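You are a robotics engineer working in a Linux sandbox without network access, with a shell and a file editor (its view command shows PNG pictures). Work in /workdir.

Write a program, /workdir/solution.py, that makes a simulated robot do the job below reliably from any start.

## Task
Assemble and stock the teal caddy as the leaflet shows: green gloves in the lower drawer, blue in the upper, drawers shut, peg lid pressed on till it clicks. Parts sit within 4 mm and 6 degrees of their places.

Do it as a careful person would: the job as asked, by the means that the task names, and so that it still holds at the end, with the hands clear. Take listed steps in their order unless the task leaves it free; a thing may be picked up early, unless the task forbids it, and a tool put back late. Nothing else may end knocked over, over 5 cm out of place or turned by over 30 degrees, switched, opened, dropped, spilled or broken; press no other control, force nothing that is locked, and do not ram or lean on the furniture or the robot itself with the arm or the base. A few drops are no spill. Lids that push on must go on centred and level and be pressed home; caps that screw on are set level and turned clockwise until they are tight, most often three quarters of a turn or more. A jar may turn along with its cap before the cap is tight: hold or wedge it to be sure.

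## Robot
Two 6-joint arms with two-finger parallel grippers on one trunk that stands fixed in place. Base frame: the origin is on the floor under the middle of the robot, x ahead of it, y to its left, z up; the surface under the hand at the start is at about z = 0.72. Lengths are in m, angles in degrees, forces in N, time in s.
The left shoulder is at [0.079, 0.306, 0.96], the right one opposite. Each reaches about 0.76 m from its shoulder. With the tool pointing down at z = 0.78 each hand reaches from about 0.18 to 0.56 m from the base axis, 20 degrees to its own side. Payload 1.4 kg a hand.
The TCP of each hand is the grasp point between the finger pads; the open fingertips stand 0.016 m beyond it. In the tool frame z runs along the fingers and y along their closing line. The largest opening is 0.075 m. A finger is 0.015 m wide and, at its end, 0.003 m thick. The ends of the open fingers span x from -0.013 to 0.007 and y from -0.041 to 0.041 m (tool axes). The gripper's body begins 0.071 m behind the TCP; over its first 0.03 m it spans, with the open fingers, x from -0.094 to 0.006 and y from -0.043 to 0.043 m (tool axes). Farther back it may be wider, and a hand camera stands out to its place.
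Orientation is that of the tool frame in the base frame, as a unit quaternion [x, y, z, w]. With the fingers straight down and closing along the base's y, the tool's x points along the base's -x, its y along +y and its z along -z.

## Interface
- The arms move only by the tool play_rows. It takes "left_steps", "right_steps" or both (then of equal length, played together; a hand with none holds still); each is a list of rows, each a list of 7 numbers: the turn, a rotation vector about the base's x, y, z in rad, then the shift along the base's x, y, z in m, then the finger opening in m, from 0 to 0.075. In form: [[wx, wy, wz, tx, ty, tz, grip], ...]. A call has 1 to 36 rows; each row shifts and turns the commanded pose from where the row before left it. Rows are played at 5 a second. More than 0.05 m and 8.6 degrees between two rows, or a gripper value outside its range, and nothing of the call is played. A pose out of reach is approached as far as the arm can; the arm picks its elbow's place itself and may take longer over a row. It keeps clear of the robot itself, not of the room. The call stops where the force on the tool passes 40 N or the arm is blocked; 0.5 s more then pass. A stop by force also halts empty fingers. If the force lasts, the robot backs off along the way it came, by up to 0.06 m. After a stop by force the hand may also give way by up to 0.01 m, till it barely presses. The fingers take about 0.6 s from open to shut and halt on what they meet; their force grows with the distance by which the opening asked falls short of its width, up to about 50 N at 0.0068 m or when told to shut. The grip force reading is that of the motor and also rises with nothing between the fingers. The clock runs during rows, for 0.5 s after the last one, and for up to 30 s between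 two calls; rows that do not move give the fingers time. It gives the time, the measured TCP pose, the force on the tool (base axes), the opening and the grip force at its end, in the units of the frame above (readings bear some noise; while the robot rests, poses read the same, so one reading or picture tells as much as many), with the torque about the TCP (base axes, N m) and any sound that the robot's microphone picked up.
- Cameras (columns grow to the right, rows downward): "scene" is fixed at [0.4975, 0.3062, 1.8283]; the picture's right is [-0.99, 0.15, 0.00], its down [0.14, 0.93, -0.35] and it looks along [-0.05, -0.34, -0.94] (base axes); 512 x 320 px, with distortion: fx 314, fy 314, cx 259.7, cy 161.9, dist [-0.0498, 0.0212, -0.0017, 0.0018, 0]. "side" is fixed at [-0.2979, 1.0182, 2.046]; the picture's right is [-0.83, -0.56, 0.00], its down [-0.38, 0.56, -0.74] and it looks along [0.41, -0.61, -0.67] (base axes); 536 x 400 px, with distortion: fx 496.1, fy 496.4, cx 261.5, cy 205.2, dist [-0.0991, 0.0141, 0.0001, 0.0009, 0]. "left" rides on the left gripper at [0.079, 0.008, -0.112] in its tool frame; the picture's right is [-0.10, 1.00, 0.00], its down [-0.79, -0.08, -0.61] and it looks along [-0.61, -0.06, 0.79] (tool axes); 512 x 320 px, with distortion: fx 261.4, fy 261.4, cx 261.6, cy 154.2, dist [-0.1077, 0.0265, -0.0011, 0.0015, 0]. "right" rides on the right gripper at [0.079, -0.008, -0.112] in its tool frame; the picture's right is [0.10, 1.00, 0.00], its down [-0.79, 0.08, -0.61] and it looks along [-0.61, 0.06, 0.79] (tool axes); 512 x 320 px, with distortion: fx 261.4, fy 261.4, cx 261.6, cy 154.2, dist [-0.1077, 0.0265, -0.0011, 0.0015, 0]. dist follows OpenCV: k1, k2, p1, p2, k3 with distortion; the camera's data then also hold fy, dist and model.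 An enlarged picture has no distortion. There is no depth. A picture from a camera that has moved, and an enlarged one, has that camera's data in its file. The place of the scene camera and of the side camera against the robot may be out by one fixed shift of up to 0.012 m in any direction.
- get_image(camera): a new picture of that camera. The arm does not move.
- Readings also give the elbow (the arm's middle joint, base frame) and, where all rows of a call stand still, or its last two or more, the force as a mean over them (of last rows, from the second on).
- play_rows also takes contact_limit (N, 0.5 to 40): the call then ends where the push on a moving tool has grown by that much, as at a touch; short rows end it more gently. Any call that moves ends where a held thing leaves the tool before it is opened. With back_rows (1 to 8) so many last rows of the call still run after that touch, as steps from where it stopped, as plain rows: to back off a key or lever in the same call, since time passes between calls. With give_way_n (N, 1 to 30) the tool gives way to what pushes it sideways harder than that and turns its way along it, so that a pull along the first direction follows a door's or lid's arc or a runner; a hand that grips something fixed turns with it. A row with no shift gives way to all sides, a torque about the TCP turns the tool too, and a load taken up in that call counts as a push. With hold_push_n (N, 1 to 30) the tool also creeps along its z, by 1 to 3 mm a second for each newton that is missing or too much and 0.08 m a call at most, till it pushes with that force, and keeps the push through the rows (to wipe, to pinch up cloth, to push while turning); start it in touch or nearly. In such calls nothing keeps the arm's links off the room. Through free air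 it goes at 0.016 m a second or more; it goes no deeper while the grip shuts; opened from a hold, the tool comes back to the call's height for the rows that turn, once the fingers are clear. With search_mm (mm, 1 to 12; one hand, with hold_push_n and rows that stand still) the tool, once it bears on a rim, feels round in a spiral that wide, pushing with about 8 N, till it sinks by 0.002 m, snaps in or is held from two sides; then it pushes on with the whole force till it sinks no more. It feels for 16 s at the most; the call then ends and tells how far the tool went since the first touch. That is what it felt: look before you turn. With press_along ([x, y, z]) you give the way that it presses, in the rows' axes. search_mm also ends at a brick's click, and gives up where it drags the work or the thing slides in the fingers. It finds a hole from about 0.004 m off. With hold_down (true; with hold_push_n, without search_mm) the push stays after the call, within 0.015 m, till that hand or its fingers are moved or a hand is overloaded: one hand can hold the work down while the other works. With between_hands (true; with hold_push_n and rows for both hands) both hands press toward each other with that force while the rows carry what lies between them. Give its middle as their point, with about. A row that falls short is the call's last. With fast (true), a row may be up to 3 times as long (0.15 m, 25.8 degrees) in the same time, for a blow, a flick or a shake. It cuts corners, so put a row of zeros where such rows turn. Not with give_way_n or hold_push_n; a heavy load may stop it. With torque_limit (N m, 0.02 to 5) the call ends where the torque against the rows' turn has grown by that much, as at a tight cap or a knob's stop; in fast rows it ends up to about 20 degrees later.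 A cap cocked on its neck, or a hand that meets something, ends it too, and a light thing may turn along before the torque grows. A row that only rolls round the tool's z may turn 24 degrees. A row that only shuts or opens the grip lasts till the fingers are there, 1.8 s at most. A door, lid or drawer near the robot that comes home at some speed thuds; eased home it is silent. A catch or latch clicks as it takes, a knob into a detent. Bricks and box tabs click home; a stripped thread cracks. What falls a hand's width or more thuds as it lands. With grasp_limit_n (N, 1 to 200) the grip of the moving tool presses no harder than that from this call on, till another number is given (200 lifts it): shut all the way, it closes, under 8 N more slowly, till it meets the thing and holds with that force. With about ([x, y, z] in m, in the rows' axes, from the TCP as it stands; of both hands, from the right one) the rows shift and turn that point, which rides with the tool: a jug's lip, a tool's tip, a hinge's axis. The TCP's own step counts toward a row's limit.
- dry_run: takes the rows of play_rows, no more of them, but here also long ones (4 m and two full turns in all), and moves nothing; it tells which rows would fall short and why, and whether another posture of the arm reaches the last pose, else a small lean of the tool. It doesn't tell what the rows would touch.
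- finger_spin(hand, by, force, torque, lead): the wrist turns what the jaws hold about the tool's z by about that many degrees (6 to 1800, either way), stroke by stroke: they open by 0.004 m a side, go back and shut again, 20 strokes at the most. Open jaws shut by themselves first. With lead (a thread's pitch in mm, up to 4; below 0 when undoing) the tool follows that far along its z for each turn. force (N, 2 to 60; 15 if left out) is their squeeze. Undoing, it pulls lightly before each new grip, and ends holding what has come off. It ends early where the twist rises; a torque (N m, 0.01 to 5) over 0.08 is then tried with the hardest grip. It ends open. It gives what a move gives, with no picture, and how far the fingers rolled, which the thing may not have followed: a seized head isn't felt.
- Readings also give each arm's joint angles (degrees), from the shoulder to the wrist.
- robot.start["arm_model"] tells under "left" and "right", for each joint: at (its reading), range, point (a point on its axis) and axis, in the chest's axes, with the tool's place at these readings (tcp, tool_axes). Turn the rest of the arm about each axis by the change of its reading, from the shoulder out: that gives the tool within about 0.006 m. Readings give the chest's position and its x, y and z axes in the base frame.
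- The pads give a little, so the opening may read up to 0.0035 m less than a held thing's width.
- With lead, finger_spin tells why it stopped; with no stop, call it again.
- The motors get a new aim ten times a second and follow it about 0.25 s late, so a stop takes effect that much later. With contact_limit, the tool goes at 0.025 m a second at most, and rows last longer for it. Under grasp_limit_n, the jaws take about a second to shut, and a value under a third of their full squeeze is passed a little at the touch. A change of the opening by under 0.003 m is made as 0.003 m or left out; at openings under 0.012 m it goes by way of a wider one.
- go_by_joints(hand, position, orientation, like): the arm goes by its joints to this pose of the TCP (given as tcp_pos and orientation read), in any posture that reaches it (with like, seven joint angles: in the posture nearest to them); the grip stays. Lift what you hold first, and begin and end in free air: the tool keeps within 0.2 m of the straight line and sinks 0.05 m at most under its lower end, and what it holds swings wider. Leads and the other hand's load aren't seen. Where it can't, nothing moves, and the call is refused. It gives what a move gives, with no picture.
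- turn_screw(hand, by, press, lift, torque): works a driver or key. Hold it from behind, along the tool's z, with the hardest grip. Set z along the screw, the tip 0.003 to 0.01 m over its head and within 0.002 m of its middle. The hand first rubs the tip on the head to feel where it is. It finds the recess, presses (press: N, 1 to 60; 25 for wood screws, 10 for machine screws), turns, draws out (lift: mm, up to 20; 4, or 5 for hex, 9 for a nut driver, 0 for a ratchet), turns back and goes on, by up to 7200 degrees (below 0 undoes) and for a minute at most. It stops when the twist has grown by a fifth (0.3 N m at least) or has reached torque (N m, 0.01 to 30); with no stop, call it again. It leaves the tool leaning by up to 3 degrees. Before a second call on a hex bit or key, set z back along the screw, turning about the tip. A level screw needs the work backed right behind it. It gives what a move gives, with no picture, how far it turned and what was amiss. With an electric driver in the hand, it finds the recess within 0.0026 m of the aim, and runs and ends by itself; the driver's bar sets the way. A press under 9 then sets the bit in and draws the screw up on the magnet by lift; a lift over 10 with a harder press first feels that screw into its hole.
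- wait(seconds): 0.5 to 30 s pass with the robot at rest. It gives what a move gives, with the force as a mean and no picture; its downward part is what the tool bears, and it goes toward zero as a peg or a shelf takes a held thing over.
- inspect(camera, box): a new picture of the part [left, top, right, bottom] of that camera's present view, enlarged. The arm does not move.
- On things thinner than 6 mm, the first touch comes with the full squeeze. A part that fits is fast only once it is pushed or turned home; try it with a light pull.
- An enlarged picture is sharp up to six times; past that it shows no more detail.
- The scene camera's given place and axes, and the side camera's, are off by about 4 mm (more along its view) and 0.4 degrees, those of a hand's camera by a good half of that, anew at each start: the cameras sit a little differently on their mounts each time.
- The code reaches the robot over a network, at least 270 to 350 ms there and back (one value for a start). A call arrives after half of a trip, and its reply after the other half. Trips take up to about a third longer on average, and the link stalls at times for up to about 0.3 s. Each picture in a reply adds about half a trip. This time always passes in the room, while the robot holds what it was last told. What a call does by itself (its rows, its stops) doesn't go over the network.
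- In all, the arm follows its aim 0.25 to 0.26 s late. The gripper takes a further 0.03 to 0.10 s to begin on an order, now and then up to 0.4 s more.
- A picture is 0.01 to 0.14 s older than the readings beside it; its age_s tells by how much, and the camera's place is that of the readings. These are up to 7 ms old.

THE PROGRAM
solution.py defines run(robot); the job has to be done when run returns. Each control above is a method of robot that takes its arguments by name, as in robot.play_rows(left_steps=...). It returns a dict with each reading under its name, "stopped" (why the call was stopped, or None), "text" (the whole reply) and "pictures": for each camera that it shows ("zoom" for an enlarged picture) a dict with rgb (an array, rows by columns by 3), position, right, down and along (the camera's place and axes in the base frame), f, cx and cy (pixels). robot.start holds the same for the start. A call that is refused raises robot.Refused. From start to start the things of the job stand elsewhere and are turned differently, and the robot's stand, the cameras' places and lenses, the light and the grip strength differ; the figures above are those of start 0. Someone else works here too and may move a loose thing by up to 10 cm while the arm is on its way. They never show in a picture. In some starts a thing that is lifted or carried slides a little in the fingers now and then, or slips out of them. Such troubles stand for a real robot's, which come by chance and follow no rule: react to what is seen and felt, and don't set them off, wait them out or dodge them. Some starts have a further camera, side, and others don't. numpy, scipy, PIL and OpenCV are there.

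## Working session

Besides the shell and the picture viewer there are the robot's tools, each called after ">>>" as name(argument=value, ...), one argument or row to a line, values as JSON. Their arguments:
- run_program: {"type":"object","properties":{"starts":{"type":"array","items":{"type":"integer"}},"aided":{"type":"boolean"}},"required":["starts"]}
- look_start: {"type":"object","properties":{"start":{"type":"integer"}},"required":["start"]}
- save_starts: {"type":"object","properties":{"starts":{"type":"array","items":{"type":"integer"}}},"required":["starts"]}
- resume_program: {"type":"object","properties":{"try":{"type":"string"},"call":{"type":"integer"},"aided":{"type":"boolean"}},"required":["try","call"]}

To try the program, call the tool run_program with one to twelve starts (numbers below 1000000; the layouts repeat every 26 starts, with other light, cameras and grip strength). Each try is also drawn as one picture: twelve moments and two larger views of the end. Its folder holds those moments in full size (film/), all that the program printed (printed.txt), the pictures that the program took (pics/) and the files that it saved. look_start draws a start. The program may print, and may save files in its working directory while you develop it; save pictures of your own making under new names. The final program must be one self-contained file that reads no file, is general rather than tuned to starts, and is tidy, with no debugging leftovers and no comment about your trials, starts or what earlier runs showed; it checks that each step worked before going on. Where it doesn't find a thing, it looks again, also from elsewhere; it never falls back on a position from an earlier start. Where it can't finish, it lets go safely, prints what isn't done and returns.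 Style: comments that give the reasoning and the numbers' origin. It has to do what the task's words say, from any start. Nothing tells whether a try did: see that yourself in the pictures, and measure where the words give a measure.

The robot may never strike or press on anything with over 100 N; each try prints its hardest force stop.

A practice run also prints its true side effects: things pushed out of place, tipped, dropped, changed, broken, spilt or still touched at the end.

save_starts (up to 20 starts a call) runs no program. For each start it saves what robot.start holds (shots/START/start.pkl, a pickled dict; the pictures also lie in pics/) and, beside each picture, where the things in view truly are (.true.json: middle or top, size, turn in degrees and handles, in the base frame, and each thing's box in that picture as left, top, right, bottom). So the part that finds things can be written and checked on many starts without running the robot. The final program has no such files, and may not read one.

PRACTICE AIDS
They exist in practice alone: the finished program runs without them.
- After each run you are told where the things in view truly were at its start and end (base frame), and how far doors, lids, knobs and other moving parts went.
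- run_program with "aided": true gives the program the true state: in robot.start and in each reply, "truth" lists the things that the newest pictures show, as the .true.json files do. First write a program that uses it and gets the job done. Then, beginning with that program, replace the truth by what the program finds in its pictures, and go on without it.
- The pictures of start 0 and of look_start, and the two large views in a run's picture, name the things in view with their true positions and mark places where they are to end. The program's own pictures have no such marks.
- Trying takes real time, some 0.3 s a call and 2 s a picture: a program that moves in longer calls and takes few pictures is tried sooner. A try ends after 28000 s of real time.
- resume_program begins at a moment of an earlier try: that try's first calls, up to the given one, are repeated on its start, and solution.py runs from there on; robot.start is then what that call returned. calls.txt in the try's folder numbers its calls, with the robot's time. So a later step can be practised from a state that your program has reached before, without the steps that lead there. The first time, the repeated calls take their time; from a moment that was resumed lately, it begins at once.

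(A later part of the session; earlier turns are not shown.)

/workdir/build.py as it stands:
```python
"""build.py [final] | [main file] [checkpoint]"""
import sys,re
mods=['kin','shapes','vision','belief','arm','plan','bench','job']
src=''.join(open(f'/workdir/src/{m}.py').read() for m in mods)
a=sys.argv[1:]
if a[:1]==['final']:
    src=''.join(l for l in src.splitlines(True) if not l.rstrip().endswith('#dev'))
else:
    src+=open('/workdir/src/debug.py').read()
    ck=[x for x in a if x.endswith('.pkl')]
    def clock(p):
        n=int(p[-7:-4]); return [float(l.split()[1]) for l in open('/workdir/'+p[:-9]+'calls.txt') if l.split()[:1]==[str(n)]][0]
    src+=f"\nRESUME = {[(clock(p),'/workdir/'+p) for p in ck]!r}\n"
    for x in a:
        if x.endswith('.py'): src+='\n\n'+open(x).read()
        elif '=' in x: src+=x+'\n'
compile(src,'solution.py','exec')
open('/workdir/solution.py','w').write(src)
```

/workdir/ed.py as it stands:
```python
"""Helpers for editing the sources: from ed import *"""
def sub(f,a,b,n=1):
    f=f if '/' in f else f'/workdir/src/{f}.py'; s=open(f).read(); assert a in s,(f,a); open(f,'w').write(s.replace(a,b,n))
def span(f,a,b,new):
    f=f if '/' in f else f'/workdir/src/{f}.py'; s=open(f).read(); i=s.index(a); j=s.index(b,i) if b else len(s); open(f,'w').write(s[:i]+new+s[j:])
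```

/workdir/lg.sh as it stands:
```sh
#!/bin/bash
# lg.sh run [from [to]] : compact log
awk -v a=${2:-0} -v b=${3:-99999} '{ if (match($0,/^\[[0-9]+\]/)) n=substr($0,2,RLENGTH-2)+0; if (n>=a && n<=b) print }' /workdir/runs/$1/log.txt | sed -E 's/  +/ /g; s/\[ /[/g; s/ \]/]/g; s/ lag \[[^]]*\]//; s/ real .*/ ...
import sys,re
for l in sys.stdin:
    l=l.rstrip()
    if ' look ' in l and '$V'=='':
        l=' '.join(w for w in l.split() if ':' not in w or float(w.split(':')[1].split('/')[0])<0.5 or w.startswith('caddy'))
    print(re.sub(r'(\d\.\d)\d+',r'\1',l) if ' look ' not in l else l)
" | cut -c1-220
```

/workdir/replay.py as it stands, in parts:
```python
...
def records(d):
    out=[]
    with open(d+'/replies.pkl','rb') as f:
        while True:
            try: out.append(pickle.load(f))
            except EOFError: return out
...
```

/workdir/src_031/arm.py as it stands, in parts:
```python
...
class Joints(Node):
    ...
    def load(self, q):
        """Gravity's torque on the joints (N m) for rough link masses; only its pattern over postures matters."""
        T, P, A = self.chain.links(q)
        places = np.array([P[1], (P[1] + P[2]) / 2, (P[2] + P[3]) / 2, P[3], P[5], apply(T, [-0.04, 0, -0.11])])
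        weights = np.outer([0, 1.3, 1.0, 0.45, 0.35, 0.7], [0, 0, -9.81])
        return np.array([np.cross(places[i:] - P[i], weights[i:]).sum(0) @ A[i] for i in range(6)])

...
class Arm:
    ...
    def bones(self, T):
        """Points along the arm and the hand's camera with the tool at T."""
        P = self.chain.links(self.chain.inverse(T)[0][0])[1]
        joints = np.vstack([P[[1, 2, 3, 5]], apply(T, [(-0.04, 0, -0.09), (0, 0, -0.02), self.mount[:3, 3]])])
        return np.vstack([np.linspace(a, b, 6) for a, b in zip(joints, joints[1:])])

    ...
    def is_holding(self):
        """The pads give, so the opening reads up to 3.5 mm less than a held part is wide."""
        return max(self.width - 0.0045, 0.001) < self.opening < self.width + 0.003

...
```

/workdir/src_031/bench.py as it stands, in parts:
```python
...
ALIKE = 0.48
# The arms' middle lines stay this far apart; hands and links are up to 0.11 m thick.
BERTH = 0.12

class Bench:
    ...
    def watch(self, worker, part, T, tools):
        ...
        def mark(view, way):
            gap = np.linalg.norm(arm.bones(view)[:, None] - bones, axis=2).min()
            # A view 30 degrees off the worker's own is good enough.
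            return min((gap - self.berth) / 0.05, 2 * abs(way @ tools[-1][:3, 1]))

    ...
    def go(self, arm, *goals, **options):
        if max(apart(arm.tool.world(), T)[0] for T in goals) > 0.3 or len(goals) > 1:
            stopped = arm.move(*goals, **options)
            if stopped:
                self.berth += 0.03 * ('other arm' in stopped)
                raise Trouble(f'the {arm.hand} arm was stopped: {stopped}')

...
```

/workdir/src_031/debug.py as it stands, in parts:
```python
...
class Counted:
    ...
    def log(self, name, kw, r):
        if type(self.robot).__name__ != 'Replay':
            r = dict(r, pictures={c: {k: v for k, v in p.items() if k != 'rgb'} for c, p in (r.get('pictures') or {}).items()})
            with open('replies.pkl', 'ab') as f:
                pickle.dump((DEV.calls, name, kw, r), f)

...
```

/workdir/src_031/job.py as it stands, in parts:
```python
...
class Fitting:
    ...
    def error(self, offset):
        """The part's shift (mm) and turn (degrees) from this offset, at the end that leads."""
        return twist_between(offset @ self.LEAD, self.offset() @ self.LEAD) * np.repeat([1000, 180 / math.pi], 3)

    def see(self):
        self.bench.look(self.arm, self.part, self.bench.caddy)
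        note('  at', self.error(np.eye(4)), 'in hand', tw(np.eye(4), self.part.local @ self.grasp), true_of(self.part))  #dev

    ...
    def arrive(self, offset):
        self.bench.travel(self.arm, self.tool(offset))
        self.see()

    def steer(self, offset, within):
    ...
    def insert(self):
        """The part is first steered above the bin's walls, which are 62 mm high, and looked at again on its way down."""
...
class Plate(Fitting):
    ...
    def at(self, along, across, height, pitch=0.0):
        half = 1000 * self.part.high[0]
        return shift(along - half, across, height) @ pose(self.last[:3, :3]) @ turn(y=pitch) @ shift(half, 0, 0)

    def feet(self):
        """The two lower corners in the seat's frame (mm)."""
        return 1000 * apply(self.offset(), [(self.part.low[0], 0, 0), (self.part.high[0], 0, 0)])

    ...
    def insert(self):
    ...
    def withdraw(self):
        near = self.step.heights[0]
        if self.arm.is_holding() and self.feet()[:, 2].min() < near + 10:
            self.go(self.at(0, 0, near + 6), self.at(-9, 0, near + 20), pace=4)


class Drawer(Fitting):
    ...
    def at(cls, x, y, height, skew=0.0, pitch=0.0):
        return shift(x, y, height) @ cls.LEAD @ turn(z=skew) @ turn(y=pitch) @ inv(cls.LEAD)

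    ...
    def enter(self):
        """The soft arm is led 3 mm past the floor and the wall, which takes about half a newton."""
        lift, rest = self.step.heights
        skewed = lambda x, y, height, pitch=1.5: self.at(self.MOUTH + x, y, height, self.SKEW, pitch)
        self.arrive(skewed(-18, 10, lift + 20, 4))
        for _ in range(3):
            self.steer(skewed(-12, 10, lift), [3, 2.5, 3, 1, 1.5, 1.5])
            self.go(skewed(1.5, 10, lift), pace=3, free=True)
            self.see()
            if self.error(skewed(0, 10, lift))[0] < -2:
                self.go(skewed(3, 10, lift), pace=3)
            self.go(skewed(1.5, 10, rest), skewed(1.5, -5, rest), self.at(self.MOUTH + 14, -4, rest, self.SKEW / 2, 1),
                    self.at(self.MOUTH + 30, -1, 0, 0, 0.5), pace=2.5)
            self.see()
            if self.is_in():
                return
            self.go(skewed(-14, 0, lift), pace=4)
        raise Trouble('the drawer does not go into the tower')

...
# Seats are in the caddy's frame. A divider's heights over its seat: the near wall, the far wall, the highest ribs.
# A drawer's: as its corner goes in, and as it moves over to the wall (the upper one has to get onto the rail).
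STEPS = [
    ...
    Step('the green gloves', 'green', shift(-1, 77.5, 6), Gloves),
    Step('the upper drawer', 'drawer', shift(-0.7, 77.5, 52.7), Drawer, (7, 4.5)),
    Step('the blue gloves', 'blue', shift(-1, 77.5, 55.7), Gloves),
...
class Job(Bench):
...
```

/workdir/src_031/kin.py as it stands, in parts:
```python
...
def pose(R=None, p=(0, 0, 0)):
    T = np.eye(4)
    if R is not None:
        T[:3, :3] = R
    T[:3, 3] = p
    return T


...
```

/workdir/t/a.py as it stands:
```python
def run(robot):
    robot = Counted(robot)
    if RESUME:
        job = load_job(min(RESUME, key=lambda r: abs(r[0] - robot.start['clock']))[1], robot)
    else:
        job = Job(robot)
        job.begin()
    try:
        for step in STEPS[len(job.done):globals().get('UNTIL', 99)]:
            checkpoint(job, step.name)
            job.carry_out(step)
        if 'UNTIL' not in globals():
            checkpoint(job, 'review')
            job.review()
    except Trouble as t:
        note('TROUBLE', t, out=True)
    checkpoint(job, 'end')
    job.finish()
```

View /workdir/runs/031_start158/film.png

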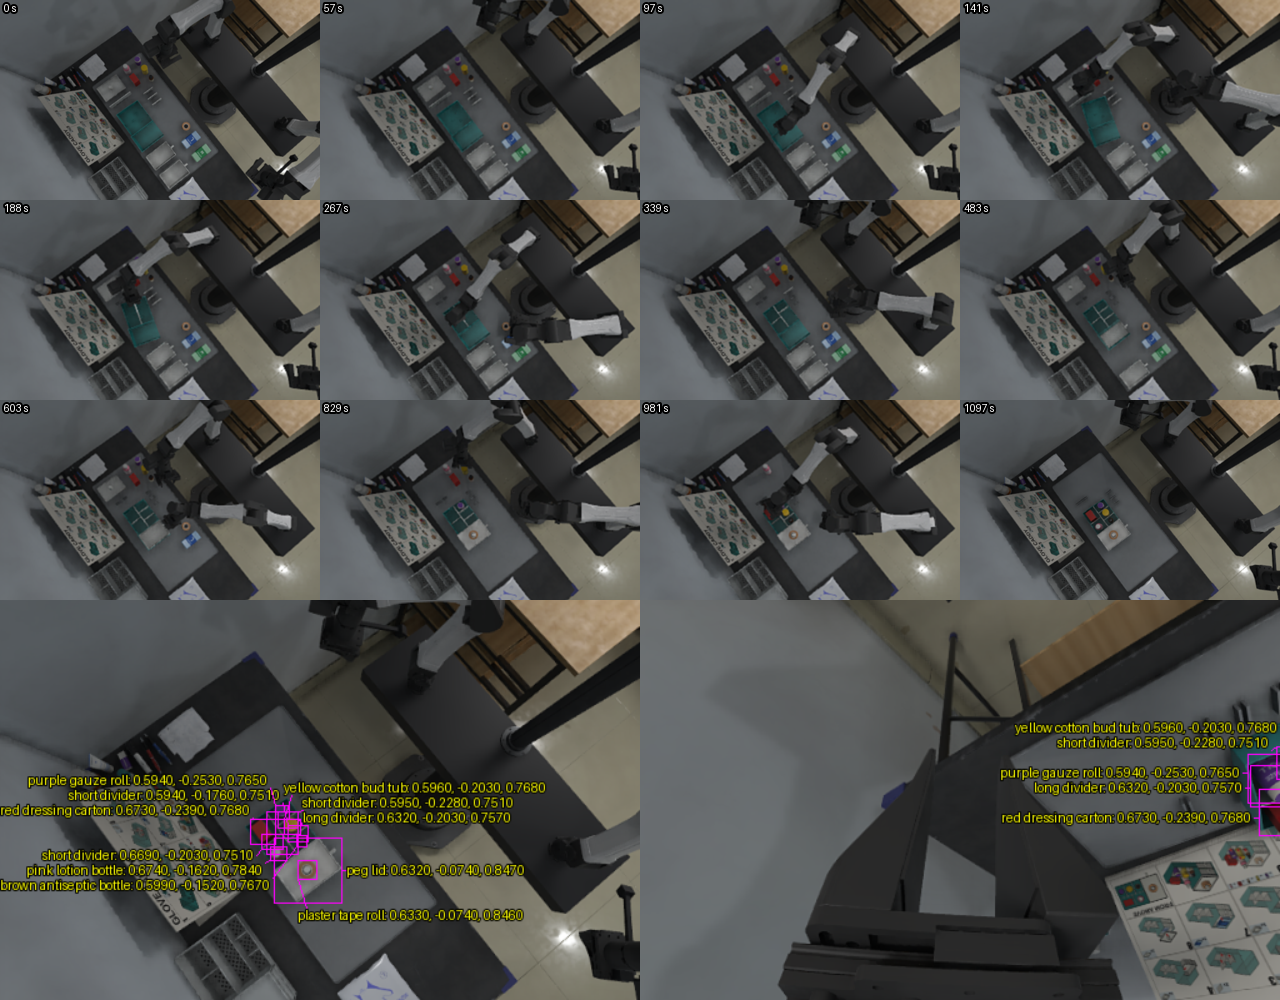

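```bash
cd /workdir && ./lg.sh 031_start162 | awk '/plan the pink/{p=1} p' | head -62 | cut -c1-170; echo ======; ./lg.sh 031_start168 | awk '/plan the back/{p=1} p' | head -26 | cut -c1-170
```

```text
[470] plan the pink bottle right 1.2 turn 0.0 last 0.0 at [0. 0. 106.] azimuth 20 tilt 55
[470] route top 960.0 ease 1.0
[471] r tcp [199.7 -449.2 959.3] F [0.5, -0.2, 0.0] op 62.7
[471] route top 1025.3 ease 0.6
[472] l tcp [390.9 -75.7 939.0] F [1.4, -0.7, -0.2] op 16.2
[473] look left caddy:0.81/113
[473] watch 0.4 0.4 [389.0 -74.8 939.2]
[473] route top 959.3 ease 1.0
[474] r tcp [524.7 -439.1 876.8] F [-2.6, 1.2, -0.4] op 38.7
[475] look right caddy:0.95/130
[476] r tcp [519.9 -439.4 852.1] F [0.0, 0.5, 1.0] op 38.7
[477] look right caddy:0.95/131 short:0.44/9
[478] r tcp [521.9 -437.1 828.4] F [-1.1, -0.1, 0.7] op 38.7
[479] r tcp [524.8 -438.2 831.1] F [3.8, -1.4, -0.9] op 38.7
[480] r tcp [524.7 -437.9 830.4] F [-0.8, -1.0, 0.5] op 23.7
[480] route top 939.5 ease 1.0
[481] r tcp [671.0 -117.9 911.0] F [0.6, -0.2, -0.7] op 23.7
[483] look right caddy:0.89/56
[483] at [-7.1 -1.8 79.5 -0.1 1.3 -0.0] in hand [0.3 0.0 -1.5 -0.1 -0.3 0.1] off [-1 -3 2] tilt 2
[484] r tcp [675.6 -116.5 895.1] F [-0.7, -0.4, -0.3] op 23.7
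[486] look right caddy:0.89/91
[486] at [-2.7 -0.9 63.1 -0.1 0.5 -0.1] in hand [0.5 0.0 -2.3 -0.1 -0.6 0.1] off [-2 -3 2] tilt 2
[487] r tcp [675.7 -115.1 893.6] F [-2.2, -0.7, -0.6] op 23.7
[489] look right caddy:0.89/96
[489] at [-3. -0.2 62.1 -0.1 0.3 0.2] in hand [0.7 0.0 -2.8 -0.1 -0.7 0.1] off [-2 -3 2] tilt 2
[490] r tcp [678.5 -115.9 896.5] F [-1.1, -0.5, -0.4] op 23.7
[492] look right caddy:0.87/88
[492] at [1.8 1.3 64.4 0.3 -0.3 0.2] in hand [0.1 0.1 -0.9 -0.1 -1.2 0.1] off [1 -4 2] tilt 1
[493] r tcp [677.8 -115.7 896.1] F [1.3, 1.1, -0.7] op 23.7
[495] look right caddy:0.88/86
[495] at [-0.2 0.3 63.7 0.0 0.4 -0.3] in hand [0.3 0.1 -1.4 -0.1 -0.5 0.1] off [-1 -4 2] tilt 1
[496] r tcp [676.2 -115.8 883.9] F [1.8, 0.2, 0.1] op 23.7
[498] look right caddy:0.86/107
[498] at [-1.0 0.6 52.5 0.2 -0.2 0.1] in hand [0.5 0.1 -2.1 -0.1 -1.0 0.1] off [0 -4 2] tilt 1
[499] r tcp [677.7 -115.8 857.7] F [-1.5, -0.1, -0.6] op 23.7 right hand out of reach, approached as far as the arm can: row 10 (row 10: the arm would meet the other arm;
[500] r tcp [677.7 -115.9 857.5] F [-0.7, 0.0, -0.6] op 23.7
[500] TROUBLE the right arm was stopped: row 10 (row 10: the arm would meet the other arm; short by 0.0 m and 0.0 degrees)
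[500] checkpoint trouble
[501] l tcp [391.0 -73.8 938.5] F [0.1, 0.3, 0.5] op 23.1
[502] r tcp [677.6 -115.9 857.3] F [-0.1, -0.9, -0.6] op 23.7
[502] route top 961.9 ease 1.0
[503] l tcp [200.9 450.7 959.7] F [0.4, -0.4, 0.3] op 23.1
[504] r tcp [675.8 -115.6 868.6] F [5.6, 1.8, -2.8] op 23.7
[504] route top 960.7 ease 1.0
[505] r tcp [203.2 -448.5 971.2] F [0.2, 1.5, -0.9] op 23.7
[509] plan the pink bottle right 1.4 turn 0.0 last 0.0 at [1.9 0.5 105.1] azimuth 20 tilt 54
[509] route top 968.4 ease 1.0
[510] l tcp [327.3 -67.1 971.8] F [0.0, 0.4, 0.3] op 23.1
[511] look left caddy:0.79/130
[511] watch 0.2 0.3 [325.4 -66.2 972.4]
[511] route top 977.6 ease 1.0
[512] r tcp [679.0 -122.8 910.7] F [-0.1, 1.5, 0.0] op 23.7
[514] look right caddy:0.82/57
[514] at [2.1 -6.4 78.9 -0.3 0.3 0.1] in hand [-0.3 0.0 1.1 -0.0 0.1 0.0] off [0 -3 2] tilt 1
[515] r tcp [678.1 -118.2 895.8] F [5.2, 0.7, -0.8] op 23.7
[517] look right caddy:0.88/90
[517] at [1.2 -3.9 62.9 -0.1 -0.2 -0.6] in hand [0.1 0.0 -0.4 -0.0 -0.1 0.0] off [-2 -3 3] tilt 1
[518] r tcp [677.8 -116.8 895.1] F [-4.1, -0.5, -0.6] op 23.7
[520] look right caddy:0.86/95
[520] at [-1.2 0.2 63.2 0.2 0.0 -0.0] in hand [0.3 0.0 -0.9 -0.0 -0.1 0.0] off [-1 -3 2] tilt 1
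[521] r tcp [678.6 -114.9 883.0] F [-0.2, -0.1, -0.4] op 23.7
[523] look right caddy:0.86/106
======
[59] plan the back divider right 1.2 turn 0.0 last 0.0 at [5. 0. 42.] azimuth 0 tilt 40
[59] route top 964.9 ease 0.5
[60] r tcp [196.2 -448.4 959.0] F [1.1, 0.0, 0.6] op 12.9
[60] route top 969.5 ease 0.7
[61] l tcp [468.0 82.0 963.3] F [1.1, -0.6, 1.5] op 75.1
[62] look left caddy:0.85/173
[62] watch 0.2 0.2 [467.3 81.6 963.3]
[62] route top 959.0 ease 1.0
[63] r tcp [407.3 -65.5 809.7] F [0.4, -0.6, -1.0] op 21.8
[64] look right caddy:0.86/206
[65] r tcp [406.7 -67.2 786.8] F [0.3, 0.1, 0.2] op 21.8
[66] look right caddy:0.82/166
[67] r tcp [406.4 -67.5 767.2] F [0.3, -0.2, 0.3] op 21.8
[68] r tcp [406.1 -68.0 766.2] F [-0.5, -0.5, 0.7] op 3.0
[68] route top 853.0 ease 1.0
[69] r tcp [455.2 -49.3 829.0] F [-0.8, -0.4, -0.4] op 3.0 right hand out of reach, approached as far as the arm can: row 10 (row 10: the arm would meet the other arm; sh
[70] r tcp [455.2 -49.3 829.0] F [-0.7, 0.1, 0.1] op 3.0
[71] r tcp [596.0 -62.0 831.4] F [-4.8, -2.6, 0.3] op 3.0
[72] r tcp [592.9 -65.0 841.2] F [2.3, -0.4, -1.2] op 3.0
[72] TROUBLE the right arm was stopped: row 10 (row 10: the arm would meet the other arm; short by 0.0 m and 0.0 degrees)
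[72] checkpoint trouble
[73] l tcp [468.1 81.2 963.8] F [1.7, -0.8, 0.2] op 75.1
[74] r tcp [592.8 -65.0 841.1] F [2.5, -0.4, -1.3] op 3.0
[74] route top 972.6 ease 1.0
[75] l tcp [198.3 448.3 959.8] F [-0.1, 0.1, 1.1] op 75.1
[76] r tcp [593.0 -64.3 861.5] F [6.3, 3.7, 0.0] op 3.0Traceback (most recent call last):
  File "<string>", line 7, in <module>
    print(re.sub(r'(\d\.\d)\d+',r'\1',l) if ' look ' not in l else l)
    ~~~~~^^^^^^^^^^^^^^^^^^^^^^^^^^^^^^^^^^^^^^^^^^^^^^^^^^^^^^^^^^^^
BrokenPipeError: [Errno 32] Broken pipe
```

```bash
cd /workdir && ./lg.sh 031_start168 | awk '/plan the upper/{p=1} /plan the blue/{p=0} p' | grep -v 'route top' | cut -c1-150
```

```text
[230] plan the upper drawer left 1.1 turn 0.0 last 0.0 at [-96. 0. 32.] azimuth 0 tilt 25
[231] l tcp [197.8 449.4 960.7] F [0.2, 0.7, 0.2] op 62.5
[232] r tcp [422.0 -132.4 904.8] F [-0.9, -0.1, -0.2] op 12.9
[233] look right caddy:0.83/192 drawer:0.48/34
[233] watch 0.9 0.9 [423.3 -132.2 905.0]
[234] l tcp [477.6 193.9 800.5] F [0.1, -0.3, -0.7] op 27.8
[235] look left caddy:0.86/135
[236] l tcp [474.1 196.6 778.7] F [0.0, 0.4, 0.7] op 27.8
[237] look left caddy:0.84/112
[238] l tcp [474.9 196.6 754.7] F [1.5, -0.7, -0.1] op 27.8
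[239] l tcp [475.1 197.0 754.4] F [-0.2, -0.3, 1.1] op 9.2
[240] l tcp [322.7 38.7 844.7] F [0.2, -0.2, 0.6] op 9.2
[242] look left caddy:0.78/189 drawer:0.48/68
[242] at [-168.6 11.9 24.4 -0.1 4.5 7.7] in hand [-0.6 0.0 -2.5 -0.0 0.0 -0.] off [-4 2 1] tilt 5
[243] l tcp [330.0 34.5 818.3] F [0.4, -1.0, 0.4] op 9.2
[245] look left caddy:0.83/211 drawer:0.32/41
[245] at [-159.4 8.6 5.6 -0.0 1.9 8.1] in hand [-0.6 0.0 -2.5 -0.0 0.0 0.0] off [-3 3 1] tilt 2
[246] l tcp [345.7 36.2 817.9] F [-0.4, 0.8, 0.3] op 9.2
[248] look left caddy:0.81/225 drawer:0.24/39
[248] at [-144.9 8.3 6.9 -0.1 1.4 8.1] in hand [-0.5 0.0 -2.7 -0.1 0.0 0.0] off [-3 3 1] tilt 2
[249] l tcp [348.2 51.5 806.9] F [-8.6, 1.9, 2.7] op 9.2
[251] look left caddy:0.80/211 drawer:0.13/34
[251] at [-147.0 -0.9 -2.6 0.5 1.1 0.8] in hand [0.9 0.0 -3.6 -0.1 -3.6 0.0] off [-5 0 2] tilt 1
[252] l tcp [334.3 32.6 817.7] F [0.1, 0.7, -1.7] op 9.2
[253] l tcp [335.5 42.9 815.7] F [1.6, -3.6, -1.6] op 9.2
[255] look left caddy:0.82/221 drawer:0.33/43
[255] at [-159.4 13.1 3.7 0.4 1.5 8.1] in hand [0.6 0.1 -2.8 -0.1 -3.9 -0.0] off [-4 1 2] tilt 2
[256] l tcp [334.9 40.4 818.7] F [0.3, 0.8, -0.8] op 9.2
[258] look left caddy:0.81/224 drawer:0.30/49
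[258] at [-158.8 11.6 6.9 0.1 1.5 8.3] in hand [0.3 0.1 -2.6 -0.1 -3.9 -0.0] off [-4 1 1] tilt 2
[259] l tcp [349.3 41.5 819.2] F [-1.2, 1.1, -0.8] op 9.2
[261] look left caddy:0.80/236 drawer:0.22/44
[261] at [-145.6 9.0 7.9 -0.3 1.3 7.8] in hand [0.1 0.1 -2.4 -0.2 -3.9 -0.1] off [-3 2 1] tilt 2
[262] l tcp [348.2 49.6 810.1] F [-8.6, -1.2, 5.1] op 9.2
[264] look left caddy:0.77/196 drawer:0.17/24
[264] at [-146.8 -6.0 2.8 -0.5 0.0 0.1] in hand [1.4 0.1 -2.2 -0.2 -9.4 -0.2] off [-5 1 2] tilt 1
[265] l tcp [334.3 30.8 818.3] F [-0.8, 0.4, -0.2] op 9.2
[266] l tcp [336.2 40.9 818.0] F [1.3, -1.1, -0.6] op 9.2
[268] look left caddy:0.79/203 drawer:0.42/43
[268] at [-158.0 11.1 6.0 -0.1 1.2 8.1] in hand [0.8 0.1 -1.7 -0.2 -9.7 -0.2] off [-4 2 2] tilt 2
[269] l tcp [348.9 40.8 820.1] F [-1.1, 0.3, -1.4] op 9.2
[271] look left caddy:0.78/223 drawer:0.19/49
[271] at [-145.0 9.5 9.0 0.0 1.1 7.7] in hand [0.3 0.1 -1.4 -0.2 -9.6 -0.3] off [-4 2 2] tilt 2
[272] l tcp [350.9 46.6 817.2] F [-9.0, 0.3, 7.2] op 9.2
[274] look left caddy:0.74/209 drawer:0.11/34
[274] at [-145.1 -4.3 2.2 -0.8 2.6 1.8] in hand [0.7 0.1 -1.4 -0.2 -12.0 -0.4] off [-4 1 2] tilt 4
[275] l tcp [332.3 34.2 816.4] F [-0.1, 0.7, -1.6] op 9.2
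[275] TROUBLE the drawer does not go into the tower
[275] checkpoint trouble
[276] l tcp [332.4 33.5 816.5] F [0.1, -0.4, -1.7] op 9.2
[277] r tcp [423.6 -131.4 904.5] F [0.3, -0.3, 0.4] op 20.0
[278] l tcp [199.6 452.3 961.6] F [0.4, 0.3, 0.0] op 9.2
[279] r tcp [201.1 -451.2 959.9] F [0.6, 0.5, 0.1] op 20.0
[283] plan the upper drawer left 1.4 turn 0.0 last 0.0 at [-94.9 -0.1 30.7] azimuth -1 tilt 13
[284] r tcp [429.0 -128.3 905.7] F [-0.2, -0.1, 0.6] op 20.0
[285] look right caddy:0.85/183 drawer:0.40/33
[285] watch 0.9 0.9 [429.9 -128.7 906.4]
[286] l tcp [332.4 40.1 844.7] F [-0.5, 0.3, -0.1] op 9.2
[288] look left caddy:0.69/211 drawer:0.34/69
[288] at [-165.8 8.5 16.3 -0.8 6.7 8.1] in hand [-0.4 0.0 0.3 0.0 3.0 0.0] off [-4 3 1] tilt 7
[289] l tcp [334.3 42.4 817.9] F [-0.7, 1.5, 0.1] op 9.2
[291] look left caddy:0.75/218 drawer:0.36/45
[291] at [-162.2 11.9 -5.6 -0.0 5.3 8.0] in hand [-0.3 0.0 -0. 0.0 6.5 0.1] off [-4 3 1] tilt 6
[292] l tcp [334.5 40.6 818.7] F [1.3, -0.4, -0.3] op 9.2
[294] look left caddy:0.80/232 drawer:0.37/43
[294] at [-159.8 9.6 5. 0.1 1.8 7.9] in hand [-0.5 0.0 -0.1 0.0 6.6 0.1] off [-3 4 1] tilt 2
[295] l tcp [348.8 40.1 821.3] F [-0.6, 0.5, -0.5] op 9.2
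[297] look left caddy:0.78/246 drawer:0.23/49
[297] at [-145.4 7.5 10.1 -0.3 1.2 7.8] in hand [-0.5 0.0 0.0 0.0 6.6 0.1] off [-3 3 1] tilt 2
[298] l tcp [377.1 51.0 810.3] F [-1.7, -0.4, 0.7] op 9.2
[300] look left caddy:0.80/282 drawer:0.31/38
[300] at [-114.5 -1.1 2.3 0.0 0.0 0.3] in hand [-0.7 0.0 -0.2 0. 6.7 0.2] off [-3 4 0] tilt 0
[301] l tcp [434. 51.4 809.5] F [-1.5, 1.0, -0.1] op 9.2
[303] look left caddy:0.77/389
[303] at [-57.2 -0.8 2.4 -0.0 -0.2 0.0] in hand [-1.3 0.0 0.7 -0.0 6.6 0.1] off [-2 4 1] tilt 0
[304] l tcp [482.5 50.5 810.0] F [-1.5, 1.5, 0.3] op 9.2
[306] look left caddy:0.80/521
[306] at [-8.3 -0.5 2.8 -0.4 -0.1 0.1] in hand [-0.9 -0.0 0.6 -0.0 6.6 0.1] off [-2 5 0] tilt 1
[307] l tcp [491.6 50.9 810.7] F [1.2, -0.3, -0.8] op 9.2
[309] look left caddy:0.80/533
[309] at [0.0 -0.0 2.5 -0.1 0.1 0.0] in hand [-0.6 -0. 0.6 -0.0 6.6 0.2] off [-3 4 0] tilt 1
[310] l tcp [492.4 49.8 811.2] F [0.2, -0.5, 0.4] op 16.3
[311] l tcp [478.4 50.7 834.5] F [-0.4, 0.8, -0.6] op 16.3
[313] look left caddy:0.78/550
[313] check the upper drawer [0.0 0.2 2.2 0.6 -0.2 0.2] 0.8/185 off [-3 4 0] tilt 0
[313] checkpoint the blue gloves
```

```bash
cd /workdir && cat > /tmp/c2.py <<'E'
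import sys; sys.path.insert(0,'/workdir')
from off import *
from replay import records
import glob
rows=[]
for run in sorted(glob.glob('/workdir/runs/03[01]_start*')):
    R=records(run); job=Job(types.SimpleNamespace(start=pickle.load(open('/workdir/shots/0/start.pkl','rb'))))
    best=[]
    for n,name,kw,r in R[1:]:
        if name!='play_rows': continue
        B=[a.bones(pose(Rotation.from_quat(r[a.hand+'_orientation']).as_matrix(),r[a.hand+'_tcp_pos'])) for a in job.arms]
        D=np.linalg.norm(B[0][:,None]-B[1],axis=2); i,j=np.unravel_index(D.argmin(),D.shape)
        if 'other arm' in r['text']: print(run[-12:],n,'STOP',round(D.min(),3),i/6,j/6)
        else: best.append((round(D.min(),3),n,round(i/6,1),round(j/6,1)))
    print(run[-12:],[tuple(map(float,b)) for b in sorted(best)[:60:12]])
E
python3 /tmp/c2.py; grep -h ' watch ' runs/031_*/log.txt | awk '{print $4}' | sort -n | uniq -c | awk '{printf "%s ",$2}'; grep -c 'NO WATCHER' runs/031_*/log.txt
```

```text
030_start132 272 STOP 0.146 4.833333333333333 2.8333333333333335
030_start132 285 STOP 0.147 4.833333333333333 2.8333333333333335
030_start132 298 STOP 0.143 4.833333333333333 2.8333333333333335
030_start132 311 STOP 0.144 4.833333333333333 2.8333333333333335
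030_start132 324 STOP 0.143 4.833333333333333 2.8333333333333335
030_start132 337 STOP 0.143 4.833333333333333 2.8333333333333335
030_start132 [(0.143, 299.0, 4.8, 2.8), (0.154, 150.0, 4.3, 1.7), (0.183, 214.0, 4.5, 1.7), (0.196, 255.0, 3.8, 4.8), (0.208, 66.0, 4.8, 3.8)]
030_start136 [(0.155, 426.0, 4.8, 5.8), (0.168, 532.0, 4.8, 2.7), (0.184, 270.0, 2.3, 4.8), (0.187, 389.0, 4.8, 4.2), (0.19, 52.0, 4.5, 1.8)]
030_start137 [(0.156, 132.0, 4.8, 2.8), (0.174, 128.0, 4.8, 2.2), (0.195, 196.0, 3.8, 4.8), (0.204, 172.0, 4.5, 1.7), (0.221, 74.0, 4.8, 3.8)]
030_start142 [(0.166, 219.0, 1.8, 4.5), (0.173, 209.0, 1.8, 4.8), (0.184, 166.0, 4.2, 4.8), (0.188, 265.0, 1.8, 4.7), (0.196, 53.0, 3.8, 1.3)]
031_start156 [(0.162, 163.0, 4.8, 5.8), (0.173, 492.0, 4.7, 1.7), (0.189, 173.0, 4.8, 5.8), (0.199, 424.0, 3.8, 0.8), (0.203, 259.0, 5.8, 4.8)]
031_start157 [(0.15, 496.0, 3.8, 1.7), (0.165, 182.0, 4.8, 5.8), (0.176, 198.0, 3.8, 4.8), (0.195, 311.0, 4.8, 3.8), (0.201, 275.0, 5.8, 4.8)]
031_start158 [(0.146, 474.0, 4.2, 1.5), (0.161, 433.0, 2.8, 1.3), (0.172, 164.0, 4.8, 5.8), (0.183, 198.0, 3.8, 4.8), (0.187, 321.0, 4.8, 4.2)]
031_start161 [(0.141, 146.0, 4.8, 5.8), (0.162, 232.0, 3.8, 4.8), (0.169, 176.0, 3.8, 4.8), (0.172, 417.0, 4.3, 1.2), (0.181, 325.0, 3.7, 4.8)]
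031_start162 499 STOP 0.141 3.8333333333333335 1.5
031_start162 524 STOP 0.165 3.8333333333333335 1.3333333333333333
031_start162 [(0.141, 501.0, 3.8, 1.5), (0.158, 438.0, 3.8, 1.5), (0.167, 178.0, 4.8, 5.8), (0.174, 512.0, 3.8, 1.3), (0.186, 325.0, 4.8, 4.7)]
031_start163 [(0.152, 165.0, 4.8, 5.8), (0.158, 401.0, 3.8, 2.2), (0.164, 519.0, 4.5, 1.7), (0.174, 267.0, 4.2, 4.8), (0.178, 184.0, 4.8, 5.8)]
031_start168 69 STOP 0.148 4.833333333333333 3.1666666666666665
031_start168 [(0.169, 71.0, 4.8, 2.5), (0.184, 562.0, 4.8, 1.7), (0.187, 490.0, 4.7, 1.3), (0.19, 276.0, 3.8, 4.8), (0.194, 252.0, 3.8, 4.8)]
031_start169 [(0.147, 376.0, 4.8, 5.8), (0.162, 276.0, 4.2, 4.8), (0.173, 208.0, 4.8, 2.8), (0.183, 325.0, 4.8, 3.8), (0.188, 173.0, 4.3, 1.2)]
0.18 0.20 0.23 0.24 0.25 0.26 0.27 0.29 0.32 0.33 0.34 0.35 0.37 0.38 0.39 0.40 0.41 0.42 0.43 0.45 0.46 0.47 0.48 0.49 0.50 0.51 0.52 0.57 0.59 0.61 0.62 0.63 0.64 0.65 0.66 0.67 0.68 0.69 0.70 0.72 0.76 0.78 0.79 0.80 0.81 0.82 0.84 0.92 0.93 0.94 0.96 0.97 0.98 0.99 runs/031_start156/log.txt:0
runs/031_start157/log.txt:0
runs/031_start158/log.txt:0
runs/031_start161/log.txt:0
runs/031_start162/log.txt:0
runs/031_start163/log.txt:0
runs/031_start168/log.txt:0
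runs/031_start169/log.txt:0
```

```bash
cd /workdir && cat > /tmp/e2.py <<'E'
import sys; sys.path.insert(0,'/workdir')
from ed import *
sub('bench',"# The arms' middle lines stay this far apart; hands and links are up to 0.11 m thick.\nBERTH = 0.12","# The robot stops an arm whose middle line comes about this near to the other's.\nBERTH = 0.145")
sub('bench',"(gap - self.berth) / 0.05","(gap - self.berth) / 0.03")
sub('bench',"self.berth += 0.03 *","self.berth += 0.02 *")
sub('job',"""        if self.arm.is_holding() and self.feet()[:, 2].min() < near + 10:""","""        if self.arm.is_holding() and self.feet()[:, 2].min() < near + 10 and np.abs(self.error(np.eye(4))[:2]).max() < 15:""")
sub('job',"The soft arm is led 3 mm past the floor and the wall, which takes about half a newton.","The soft arm is led 3 mm past the floor and 6 mm past the wall, which takes about half a newton.")
span('job',"            self.go(skewed(1.5, 10, rest), skewed(1.5, -5","            self.see()\n            if self.is_in","""            self.go(skewed(2, 10, rest), skewed(2, -8, rest), self.at(self.MOUTH + 14, -8, rest, self.SKEW - 3, 1),
                    self.at(self.MOUTH + 30, -2, 0, 0, 0.5), pace=2.5)
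""")
sub('job',"Drawer, (7, 4.5))","Drawer, (10, 10))")
sub('job',"(the upper one has to get onto the rail)","(the upper one has to stay above the rail)")
E
python3 /tmp/e2.py && python3 build.py t/a.py && python3 /tmp/w1.py 6 12 | grep -v slide | paste - - | cut -c1-150
```

```text
== stand 6	plan the long divider right 0.67 turn 0.00 last 0.00 at [-45.   0.  55.] azimuth 0 tilt 50
      watch 0.82 [ 488.9  -105.29  933.45]	plan the back divider right 1.17 turn 0.00 last 0.00 at [-5.  0. 42.] azimuth 0 tilt 40
      watch 0.22 [ 505.88   27.68 1001.41]	plan the front right divider right 1.36 turn 0.00 last 0.00 at [-5.  0. 42.] azimuth 0 tilt 25
      watch 0.49 [507.49 -43.84 908.42]	plan the front left divider right 1.21 turn 0.00 last 0.00 at [-15.   0.  42.] azimuth 0 tilt 30
      watch 0.31 [344.32   6.21 939.33]	plan the lower drawer left 1.23 turn 0.00 last 0.00 at [-96.   0.  29.] azimuth 0 tilt 40
      watch 0.97 [ 414.59 -196.74  856.82]	plan the green gloves left -0.98 turn 0.00 last 64.00 at [-35.   0.  22.] azimuth 0 tilt 50
plan the upper drawer left 1.26 turn 0.00 last 0.00 at [-96.   0.  26.] azimuth 0 tilt 40	      watch 0.96 [ 414.59 -196.74  906.52]
plan the blue gloves right 0.79 turn 0.00 last 12.00 at [-25.   0.  22.] azimuth 0 tilt 45	plan the peg lid right 1.11 turn 0.00 last 0.00 at [ 0.  0.
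      watch 0.92 [569.11 135.43 953.9 ]	plan the tape roll right 1.18 turn 0.00 last 0.00 at [ 0.  0. 19.] azimuth 30 tilt 50
      watch 0.78 [548.71 187.25 982.15]	plan the purple gauze roll right 1.35 turn 0.00 last 0.00 at [ 0.  0. 68.] azimuth -30 tilt 30
      watch 0.5 [418.49  -8.35 957.4 ]	plan the yellow tub right 1.34 turn 0.00 last 0.00 at [ 0.  0. 74.] azimuth 40 tilt 30
      watch 0.59 [466.83 -57.23 904.09]	plan the brown bottle right 1.19 turn 0.00 last 0.00 at [ 0.  0. 74.] azimuth 70 tilt 45
      watch 0.66 [421.1  -78.96 879.36]	plan the red carton right 1.14 turn 0.00 last 0.00 at [-3.  0. 74.] azimuth 0 tilt 60
      watch 0.37 [525.37 -33.56 928.7 ]	plan the pink bottle right 1.29 turn 0.00 last 0.00 at [  0.   0. 106.] azimuth 10 tilt 55
      watch 0.39 [323.08 -64.11 967.68]	== stand 12
plan the long divider right 0.72 turn 0.00 last 0.00 at [-50.   0.  55.] azimuth 0 tilt 40	      watch 0.79 [417.68 -44.01 950.02]
plan the back divider right 1.34 turn 0.00 last 0.00 at [-5.  0. 42.] azimuth 0 tilt 35	      watch 0.3 [497.68  98.99 966.26]
plan the front right divider right 1.39 turn 0.00 last 0.00 at [-5.  0. 42.] azimuth 0 tilt 15	      watch 0.48 [487.13  98.9  960.26]
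plan the front left divider right 1.23 turn 0.00 last 0.00 at [-15.   0.  42.] azimuth 0 tilt 20	      watch 0.32 [277.52  94.36 939.66]
plan the lower drawer left 1.15 turn 0.00 last 0.00 at [-96.   0.  29.] azimuth 0 tilt 25	      watch 0.98 [ 393.81 -129.39  857.23]
plan the green gloves left -0.64 turn 0.00 last 56.00 at [-25.   0.  22.] azimuth 0 tilt 30	plan the upper drawer left 1.16 turn 0.00 last 0.00 at [-9
      watch 0.98 [ 393.81 -129.39  906.93]	plan the blue gloves left 0.96 turn 0.00 last 8.00 at [-25.   0.  22.] azimuth 0 tilt 30
plan the peg lid right 1.30 turn 0.00 last 0.00 at [ 0.  0. 33.] azimuth 50 tilt 50	      watch 0.93 [551.44 220.   954.23]
plan the tape roll left 1.21 turn 0.00 last 0.00 at [ 0.  0. 19.] azimuth -30 tilt 40	      watch 0.79 [ 433.09 -122.66  981.7 ]
plan the purple gauze roll right 1.36 turn 0.00 last 0.00 at [ 0.  0. 68.] azimuth 50 tilt 25	      watch 0.66 [374.72 -40.47 949.24]
plan the yellow tub right 1.36 turn 0.00 last 0.00 at [ 0.  0. 74.] azimuth 40 tilt 25	      watch 0.62 [ 300.09    2.42 1071.9 ]
plan the brown bottle right 1.20 turn 0.00 last 0.00 at [ 0.  0. 74.] azimuth 80 tilt 45	      watch 0.67 [ 338.05    3.96 1016.44]
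plan the red carton right 1.14 turn 0.00 last 0.00 at [-3.  0. 74.] azimuth 0 tilt 60	      watch 0.46 [517.59  49.08 950.54]
plan the pink bottle right 1.29 turn 0.00 last 0.00 at [  0.   0. 106.] azimuth 60 tilt 55	      watch 0.52 [ 410.97  -11.34 1027.48]
```

```bash
cd /workdir && cat > slips.py <<'E'
"""slips.py runs...: in-hand changes and moves of loose things (from truth) in runs"""
import sys,re,pickle,numpy as np
sys.path.insert(0,'/workdir')
from replay import records
for run in sys.argv[1:]:
    print('==',run); step=None; last=None
    for l in open(run+'/log.txt'):
        if '] plan ' in l: step=l.split(' plan ')[1][:24]; last=None
        m=re.search(r'in hand \[([^\]]*)\]',l)
        if m:
            v=np.array(m.group(1).split(),float)
            if last is None and (abs(v[[0,2]]).max()>6 or abs(v[4])>5) or last is not None and (abs(v-last)[[0,2]].max()>3 or abs(v-last)[4]>3): print('  ',l.split()[0],step,last,'->',v)
            last=v
        if ('reconsider' in l and float(l.split()[-1])>max(.58,float(l.split()[-2])+.12)) or ' lost ' in l or 'TROUBLE' in l or 'rub' in l: print('  ',step,l.strip()[:150])
E
python3 slips.py runs/031_* 2>&1 | cut -c1-170
```

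```text
== runs/031_start156
== runs/031_start157
   [252] the upper drawer left 1. None -> [ 6.03 -0.01 -0.78 -0.11  1.18  0.11]
   the blue gloves right 0. [280]   reconsider blue 0.03 0.86
== runs/031_start158
   [245] the upper drawer left 1. [ 2.93  0.01 -1.51 -0.16  0.48  0.11] -> [ 2.57  0.01 -1.87 -0.12  5.42  0.12]
   the peg lid right 0.32 t [294]   reconsider lid 0.50 0.73
== runs/031_start161
== runs/031_start162
   the pink bottle right 1. [500] TROUBLE the right arm was stopped: row 10 (row 10: the arm would meet the other arm; short by 0.004 m and 0.0 degrees)
   the pink bottle right 1. [525] TROUBLE the right arm was stopped: row 3 (row 3: the arm would meet the other arm; short by 0.004 m and 0.0 degrees)
== runs/031_start163
   the pink bottle right 1. [496]   reconsider pink 0.43 0.61
== runs/031_start168
   the back divider right 1 [72] TROUBLE the right arm was stopped: row 10 (row 10: the arm would meet the other arm; short by 0.006 m and 0.0 degrees)
   [251] the upper drawer left 1. [-0.52  0.03 -2.7  -0.11  0.05  0.09] -> [ 0.93  0.06 -3.67 -0.14 -3.66  0.04]
   [264] the upper drawer left 1. [ 0.16  0.13 -2.41 -0.26 -3.95 -0.15] -> [ 1.44  0.16 -2.23 -0.23 -9.47 -0.22]
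   the upper drawer left 1. [275] TROUBLE the drawer does not go into the tower
   [291] the upper drawer left 1. [-0.4   0.02  0.38  0.04  3.09  0.05] -> [-0.38  0.02 -0.    0.04  6.58  0.1 ]
== runs/031_start169
   the long divider right 0 [68]   rub 1.50
   the long divider right 0 [71]   rub 2.50
   the long divider right 0 [74]   rub 3.50
   the lower drawer right 1 [203]   reconsider drawer 0.22 0.72
```

```bash
cd /workdir && ./lg.sh 031_start157 276 290 | cut -c1-150; ./lg.sh 031_start169 198 208 | cut -c1-150;  ./lg.sh 031_start169 30 84 | grep -v route| cut -c1-150; ./lg.sh 031_start158 240 250 | cut -c1-150
```

```text
[277] look left caddy:0.94/511 blue:0.09/19
[277] check the upper drawer [-0.6 0.6 2.4 0.4 -0.4 -0.4] 0.8/200 off [1 -1 0] tilt 0
[277] checkpoint the blue gloves
[277] plan the blue gloves right 0.5 turn 0.0 last 20.0 at [-25. 0. 22.] azimuth 0 tilt 35
[277] route top 962.3 ease 1.0
[278] l tcp [201.5 450.5 962.1] F [0.9, 0.0, 0.3] op 16.2
[278] route top 905.0 ease 1.0
[279] r tcp [404.8 130.8 794.1] F [-0.5, -1.8, -0.3] op 73.0
[280] reconsider blue 0.0 0.8
[280] look right caddy:0.82/98
[281] r tcp [450.5 134.2 786.0] F [-2.8, -3.0, 0.4] op 73.0
[282] r tcp [450.6 133.5 767.3] F [-1.2, -2.3, 0.5] op 73.0
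[283] look right caddy:0.68/58
[284] r tcp [451.2 135.2 746.2] F [0.9, 1.2, 0.5] op 73.0
[285] r tcp [450.2 133.5 740.4] F [0.4, -0.4, -0.5] op 54.4
[285] route top 875.0 ease 0.1
[286] r tcp [560.0 -27.3 840.4] F [3.5, 3.2, -0.3] op 54.4
[287] look right caddy:0.89/112
[287] at [3.4 -1.4 43.4 0.0 0.1 -0.2] in hand [-4.8 0.0 -2.7 0.0 -0.8 0.0] off [1 0 0] tilt 1
[288] r tcp [554.4 -23.6 819.0] F [0.6, -1.0, -0.3] op 54.4
[289] look right caddy:0.90/143 drawer:0.44/15
[289] at [-1.7 0.2 20.9 -0.4 0.5 0.0] in hand [-4.8 0.0 -2.6 0.0 -0.7 0.1] off [1 2 -1] tilt 1
[290] r tcp [555.5 -25.5 818.8] F [1.0, 1.2, -0.4] op 54.4
[198] r tcp [201.3 -451.7 960.0] F [0.9, 0.4, 0.7] op 12.6
[198] route top 959.9 ease 1.0
[199] l tcp [434.0 208.5 906.9] F [-0.7, 0.9, 0.0] op 75.1
[200] look left caddy:0.77/130 lid:0.49/10 brown:0.43/22
[200] watch 0.8 0.8 [434.1 208.1 906.4]
[200] route top 960.0 ease 1.0
[201] r tcp [518.9 40.1 801.2] F [-0.6, -0.3, 0.6] op 27.5
[202] r tcp [520.2 42.2 798.9] F [5.2, 4.7, 0.1] op 27.5
[203] reconsider drawer 0.2 0.7
[203] look right caddy:0.72/136
[204] r tcp [491.8 54.7 788.8] F [0.1, -1.3, 0.0] op 27.5
[205] r tcp [493.6 54.6 772.7] F [-4.4, -3.8, 1.3] op 27.5
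[206] look right caddy:0.72/121
[207] r tcp [493.5 58.0 752.8] F [-0.6, 0.0, 1.1] op 27.5
[208] r tcp [493.0 55.2 749.6] F [-2.0, -0.3, 0.5] op 27.5
[30] r tcp [604.7 -140.9 820.3] F [-2.8, -1.3, 0.5] op 21.4
[31] r tcp [604.8 -137.6 820.7] F [-1.3, -1.5, 1.1] op 21.4
[32] r tcp [605.1 -137.8 820.5] F [0.1, 0.0, 1.6] op 2.7
[33] r tcp [577.9 -128.7 822.2] F [5.6, 1.2, -0.4] op 2.7
[34] r tcp [570.5 -124.8 820.2] F [-1.3, -2.3, 0.3] op 2.7
[35] r tcp [570.9 -125.4 820.6] F [0.6, 0.5, -0.1] op 2.7
[36] look right caddy:0.79/211
[36] caddy [-1.1 -0.2 0.1 -0.0 0.0 -0.6] guess [-0.3 -0.1 0.0 -0.0 0.0 0.1] [(581, -154, 776, -91.0, 0)]
[37] r tcp [570.5 -125.2 820.6] F [0.5, 0.6, -0.8] op 12.6
[38] r tcp [569.3 -125.9 852.7] F [0.6, -0.8, -0.8] op 12.6
[39] look right caddy:0.78/173 drawer:0.43/11
[39] slid [-0.9 -0.4 0.1 -0.0 0.0 -0.7] [(581, -154, 776, -91.0, 0)]
[39] plan the long divider right 0.5 turn 0.0 last 37.6 at [0. 0. 55.] azimuth 0 tilt 30
[40] r tcp [200.8 -450.7 961.2] F [0.7, -1.2, 0.3] op 12.6
[41] l tcp [316.6 -61.1 964.8] F [0.4, 2.1, -1.5] op 75.1
[42] look left caddy:0.74/141
[42] watch 0.6 0.6 [316.2 -60.6 961.8]
[43] r tcp [613.1 -358.6 826.8] F [0.7, -0.4, -0.2] op 21.8
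[44] look right caddy:0.80/81
[45] r tcp [607.2 -357.5 799.3] F [-6.0, 1.7, 0.8] op 21.8
[46] look right caddy:0.81/105
[47] r tcp [608.8 -356.3 778.4] F [-4.9, 0.5, 0.9] op 21.8
[48] r tcp [610.7 -358.5 779.9] F [-1.0, 0.0, 1.3] op 21.8
[49] r tcp [611.5 -358.9 779.9] F [-0.1, 0.1, -0.1] op 3.1
[50] r tcp [560.0 -211.4 857.3] F [3.2, -0.3, 0.5] op 3.1
[52] look right caddy:0.75/254
[52] at [-11.0 2.5 74.3 -6.6 0.6 -0.2] in hand [0.4 0.0 -0.0 0.0 0.6 0.0] off [-9 2 0] tilt 7
[53] r tcp [563.9 -205.4 839.9] F [-1.2, 0.2, 0.0] op 3.1
[55] look right caddy:0.77/271
[55] at [-5.5 -2.0 57.8 -7.3 1.4 -0.2] in hand [0.3 0.1 0.0 0.0 0.6 0.0] off [-8 2 0] tilt 8
[56] r tcp [563.7 -207.0 840.1] F [-5.3, 0.4, -1.3] op 3.1
[58] look right caddy:0.78/274
[58] at [-5.5 -1.9 58.3 -7.2 1.4 -0.2] in hand [0.2 0.1 0.4 0.1 0.5 0.0] off [-8 2 0] tilt 8
[59] r tcp [565.2 -205.5 840.8] F [-1.4, -0.2, -0.8] op 3.1
[61] look right caddy:0.75/270
[61] at [-6.0 -2.7 57.8 -6.7 1.8 0.0] in hand [0.4 0.1 0.1 0.1 0.6 -0.] off [-9 2 0] tilt 7
[62] r tcp [563.1 -205.6 838.2] F [-4.6, -0.8, -1.7] op 3.1
[64] look right caddy:0.76/273
[64] at [-4.0 -0.3 55.4 -6.8 1.1 0.0] in hand [0.2 0.1 0.6 0.1 0.5 -0.0] off [-9 2 0] tilt 7
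[65] r tcp [565.1 -200.1 835.5] F [-2.1, 0.7, -0.3] op 3.1
[66] r tcp [565.6 -201.5 828.9] F [-0.8, -0.1, 2.5] op 3.1
[68] look right caddy:0.70/291
[68] at [0.4 -4.0 46.8 -7.7 0.0 -0.1] in hand [0.2 0.1 0. 0.1 0.4 -0.0] off [-9 2 0] tilt 8
[68] rub 1.5
[69] r tcp [566.2 -199.7 829.7] F [0.5, -0.1, 1.3] op 3.1
[71] look right caddy:0.72/297
[71] at [0.5 -4.5 46.8 -7.6 0.0 -0.1] in hand [0.4 0.1 -0.2 0.1 0.5 -0.0] off [-9 2 0] tilt 8
[71] rub 2.5
[72] r tcp [569.8 -200.8 824.5] F [1.2, -0.1, -0.1] op 3.1
[74] look right caddy:0.73/300
[74] at [-0.0 -9.0 41.9 -8.5 0.6 -0.2] in hand [0.3 0.1 0. 0.1 0.4 -0.0] off [-9 2 0] tilt 9
[74] rub 3.5
[75] r tcp [569.7 -201. 821.1] F [2.4, 0.3, 0.5] op 3.1
[77] look right caddy:0.76/305
[77] at [0.0 -9.1 38.2 -8.4 0.5 0.1] in hand [0.2 0.1 0.1 0.1 0.4 -0.0] off [-9 2 0] tilt 8
[78] r tcp [566.0 -202.7 847.7] F [2.8, 0.8, -0.4] op 3.1
[79] r tcp [565.0 -205.3 844.1] F [-3.0, 0.3, -0.4] op 3.1
[81] look right caddy:0.76/273
[81] at [-5.8 -3.4 61.9 -7.3 1.7 -0.2] in hand [0.2 0.2 0.1 0.1 0.4 -0.0] off [-9 2 0] tilt 8
[82] r tcp [564.7 -206.1 841.6] F [0.6, -0.1, -0.3] op 3.1
[84] look right caddy:0.77/274
[84] at [-4.5 -2.6 58.6 -7.3 1.2 -0.1] in hand [0.1 0.2 0.6 0.1 0.4 -0.0] off [-9 2 0] tilt 7
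[240] l tcp [376.6 -86.4 838.3] F [0.0, -0.3, -0.7] op 9.0
[242] look left caddy:0.92/263 lid:0.47/46
[242] at [-170.2 9.6 19.4 0.0 4.9 7.3] in hand [2.9 0.0 -1.5 -0.1 0.4 0.1] off [1 0 1] tilt 5
[243] l tcp [384.3 -86.9 814.6] F [0.3, 0.9, -0.4] op 9.0
[245] look left caddy:0.86/271
[245] at [-163.1 10.7 -8.7 -0.1 6.7 7.8] in hand [2.5 0.0 -1.8 -0.1 5.4 0.1] off [1 0 1] tilt 7
[246] l tcp [385.3 -86.3 814.7] F [0.4, -0.3, -0.2] op 9.0
[248] look left caddy:0.93/272 lid:0.48/45
[248] at [-158.7 13.1 5.7 0.3 1.5 8.2] in hand [2.4 0.0 -1.8 -0.1 5.3 0.1] off [1 0 1] tilt 2
[249] l tcp [384.4 -87.8 814.0] F [0.4, -1.0, -1.3] op 9.0
```

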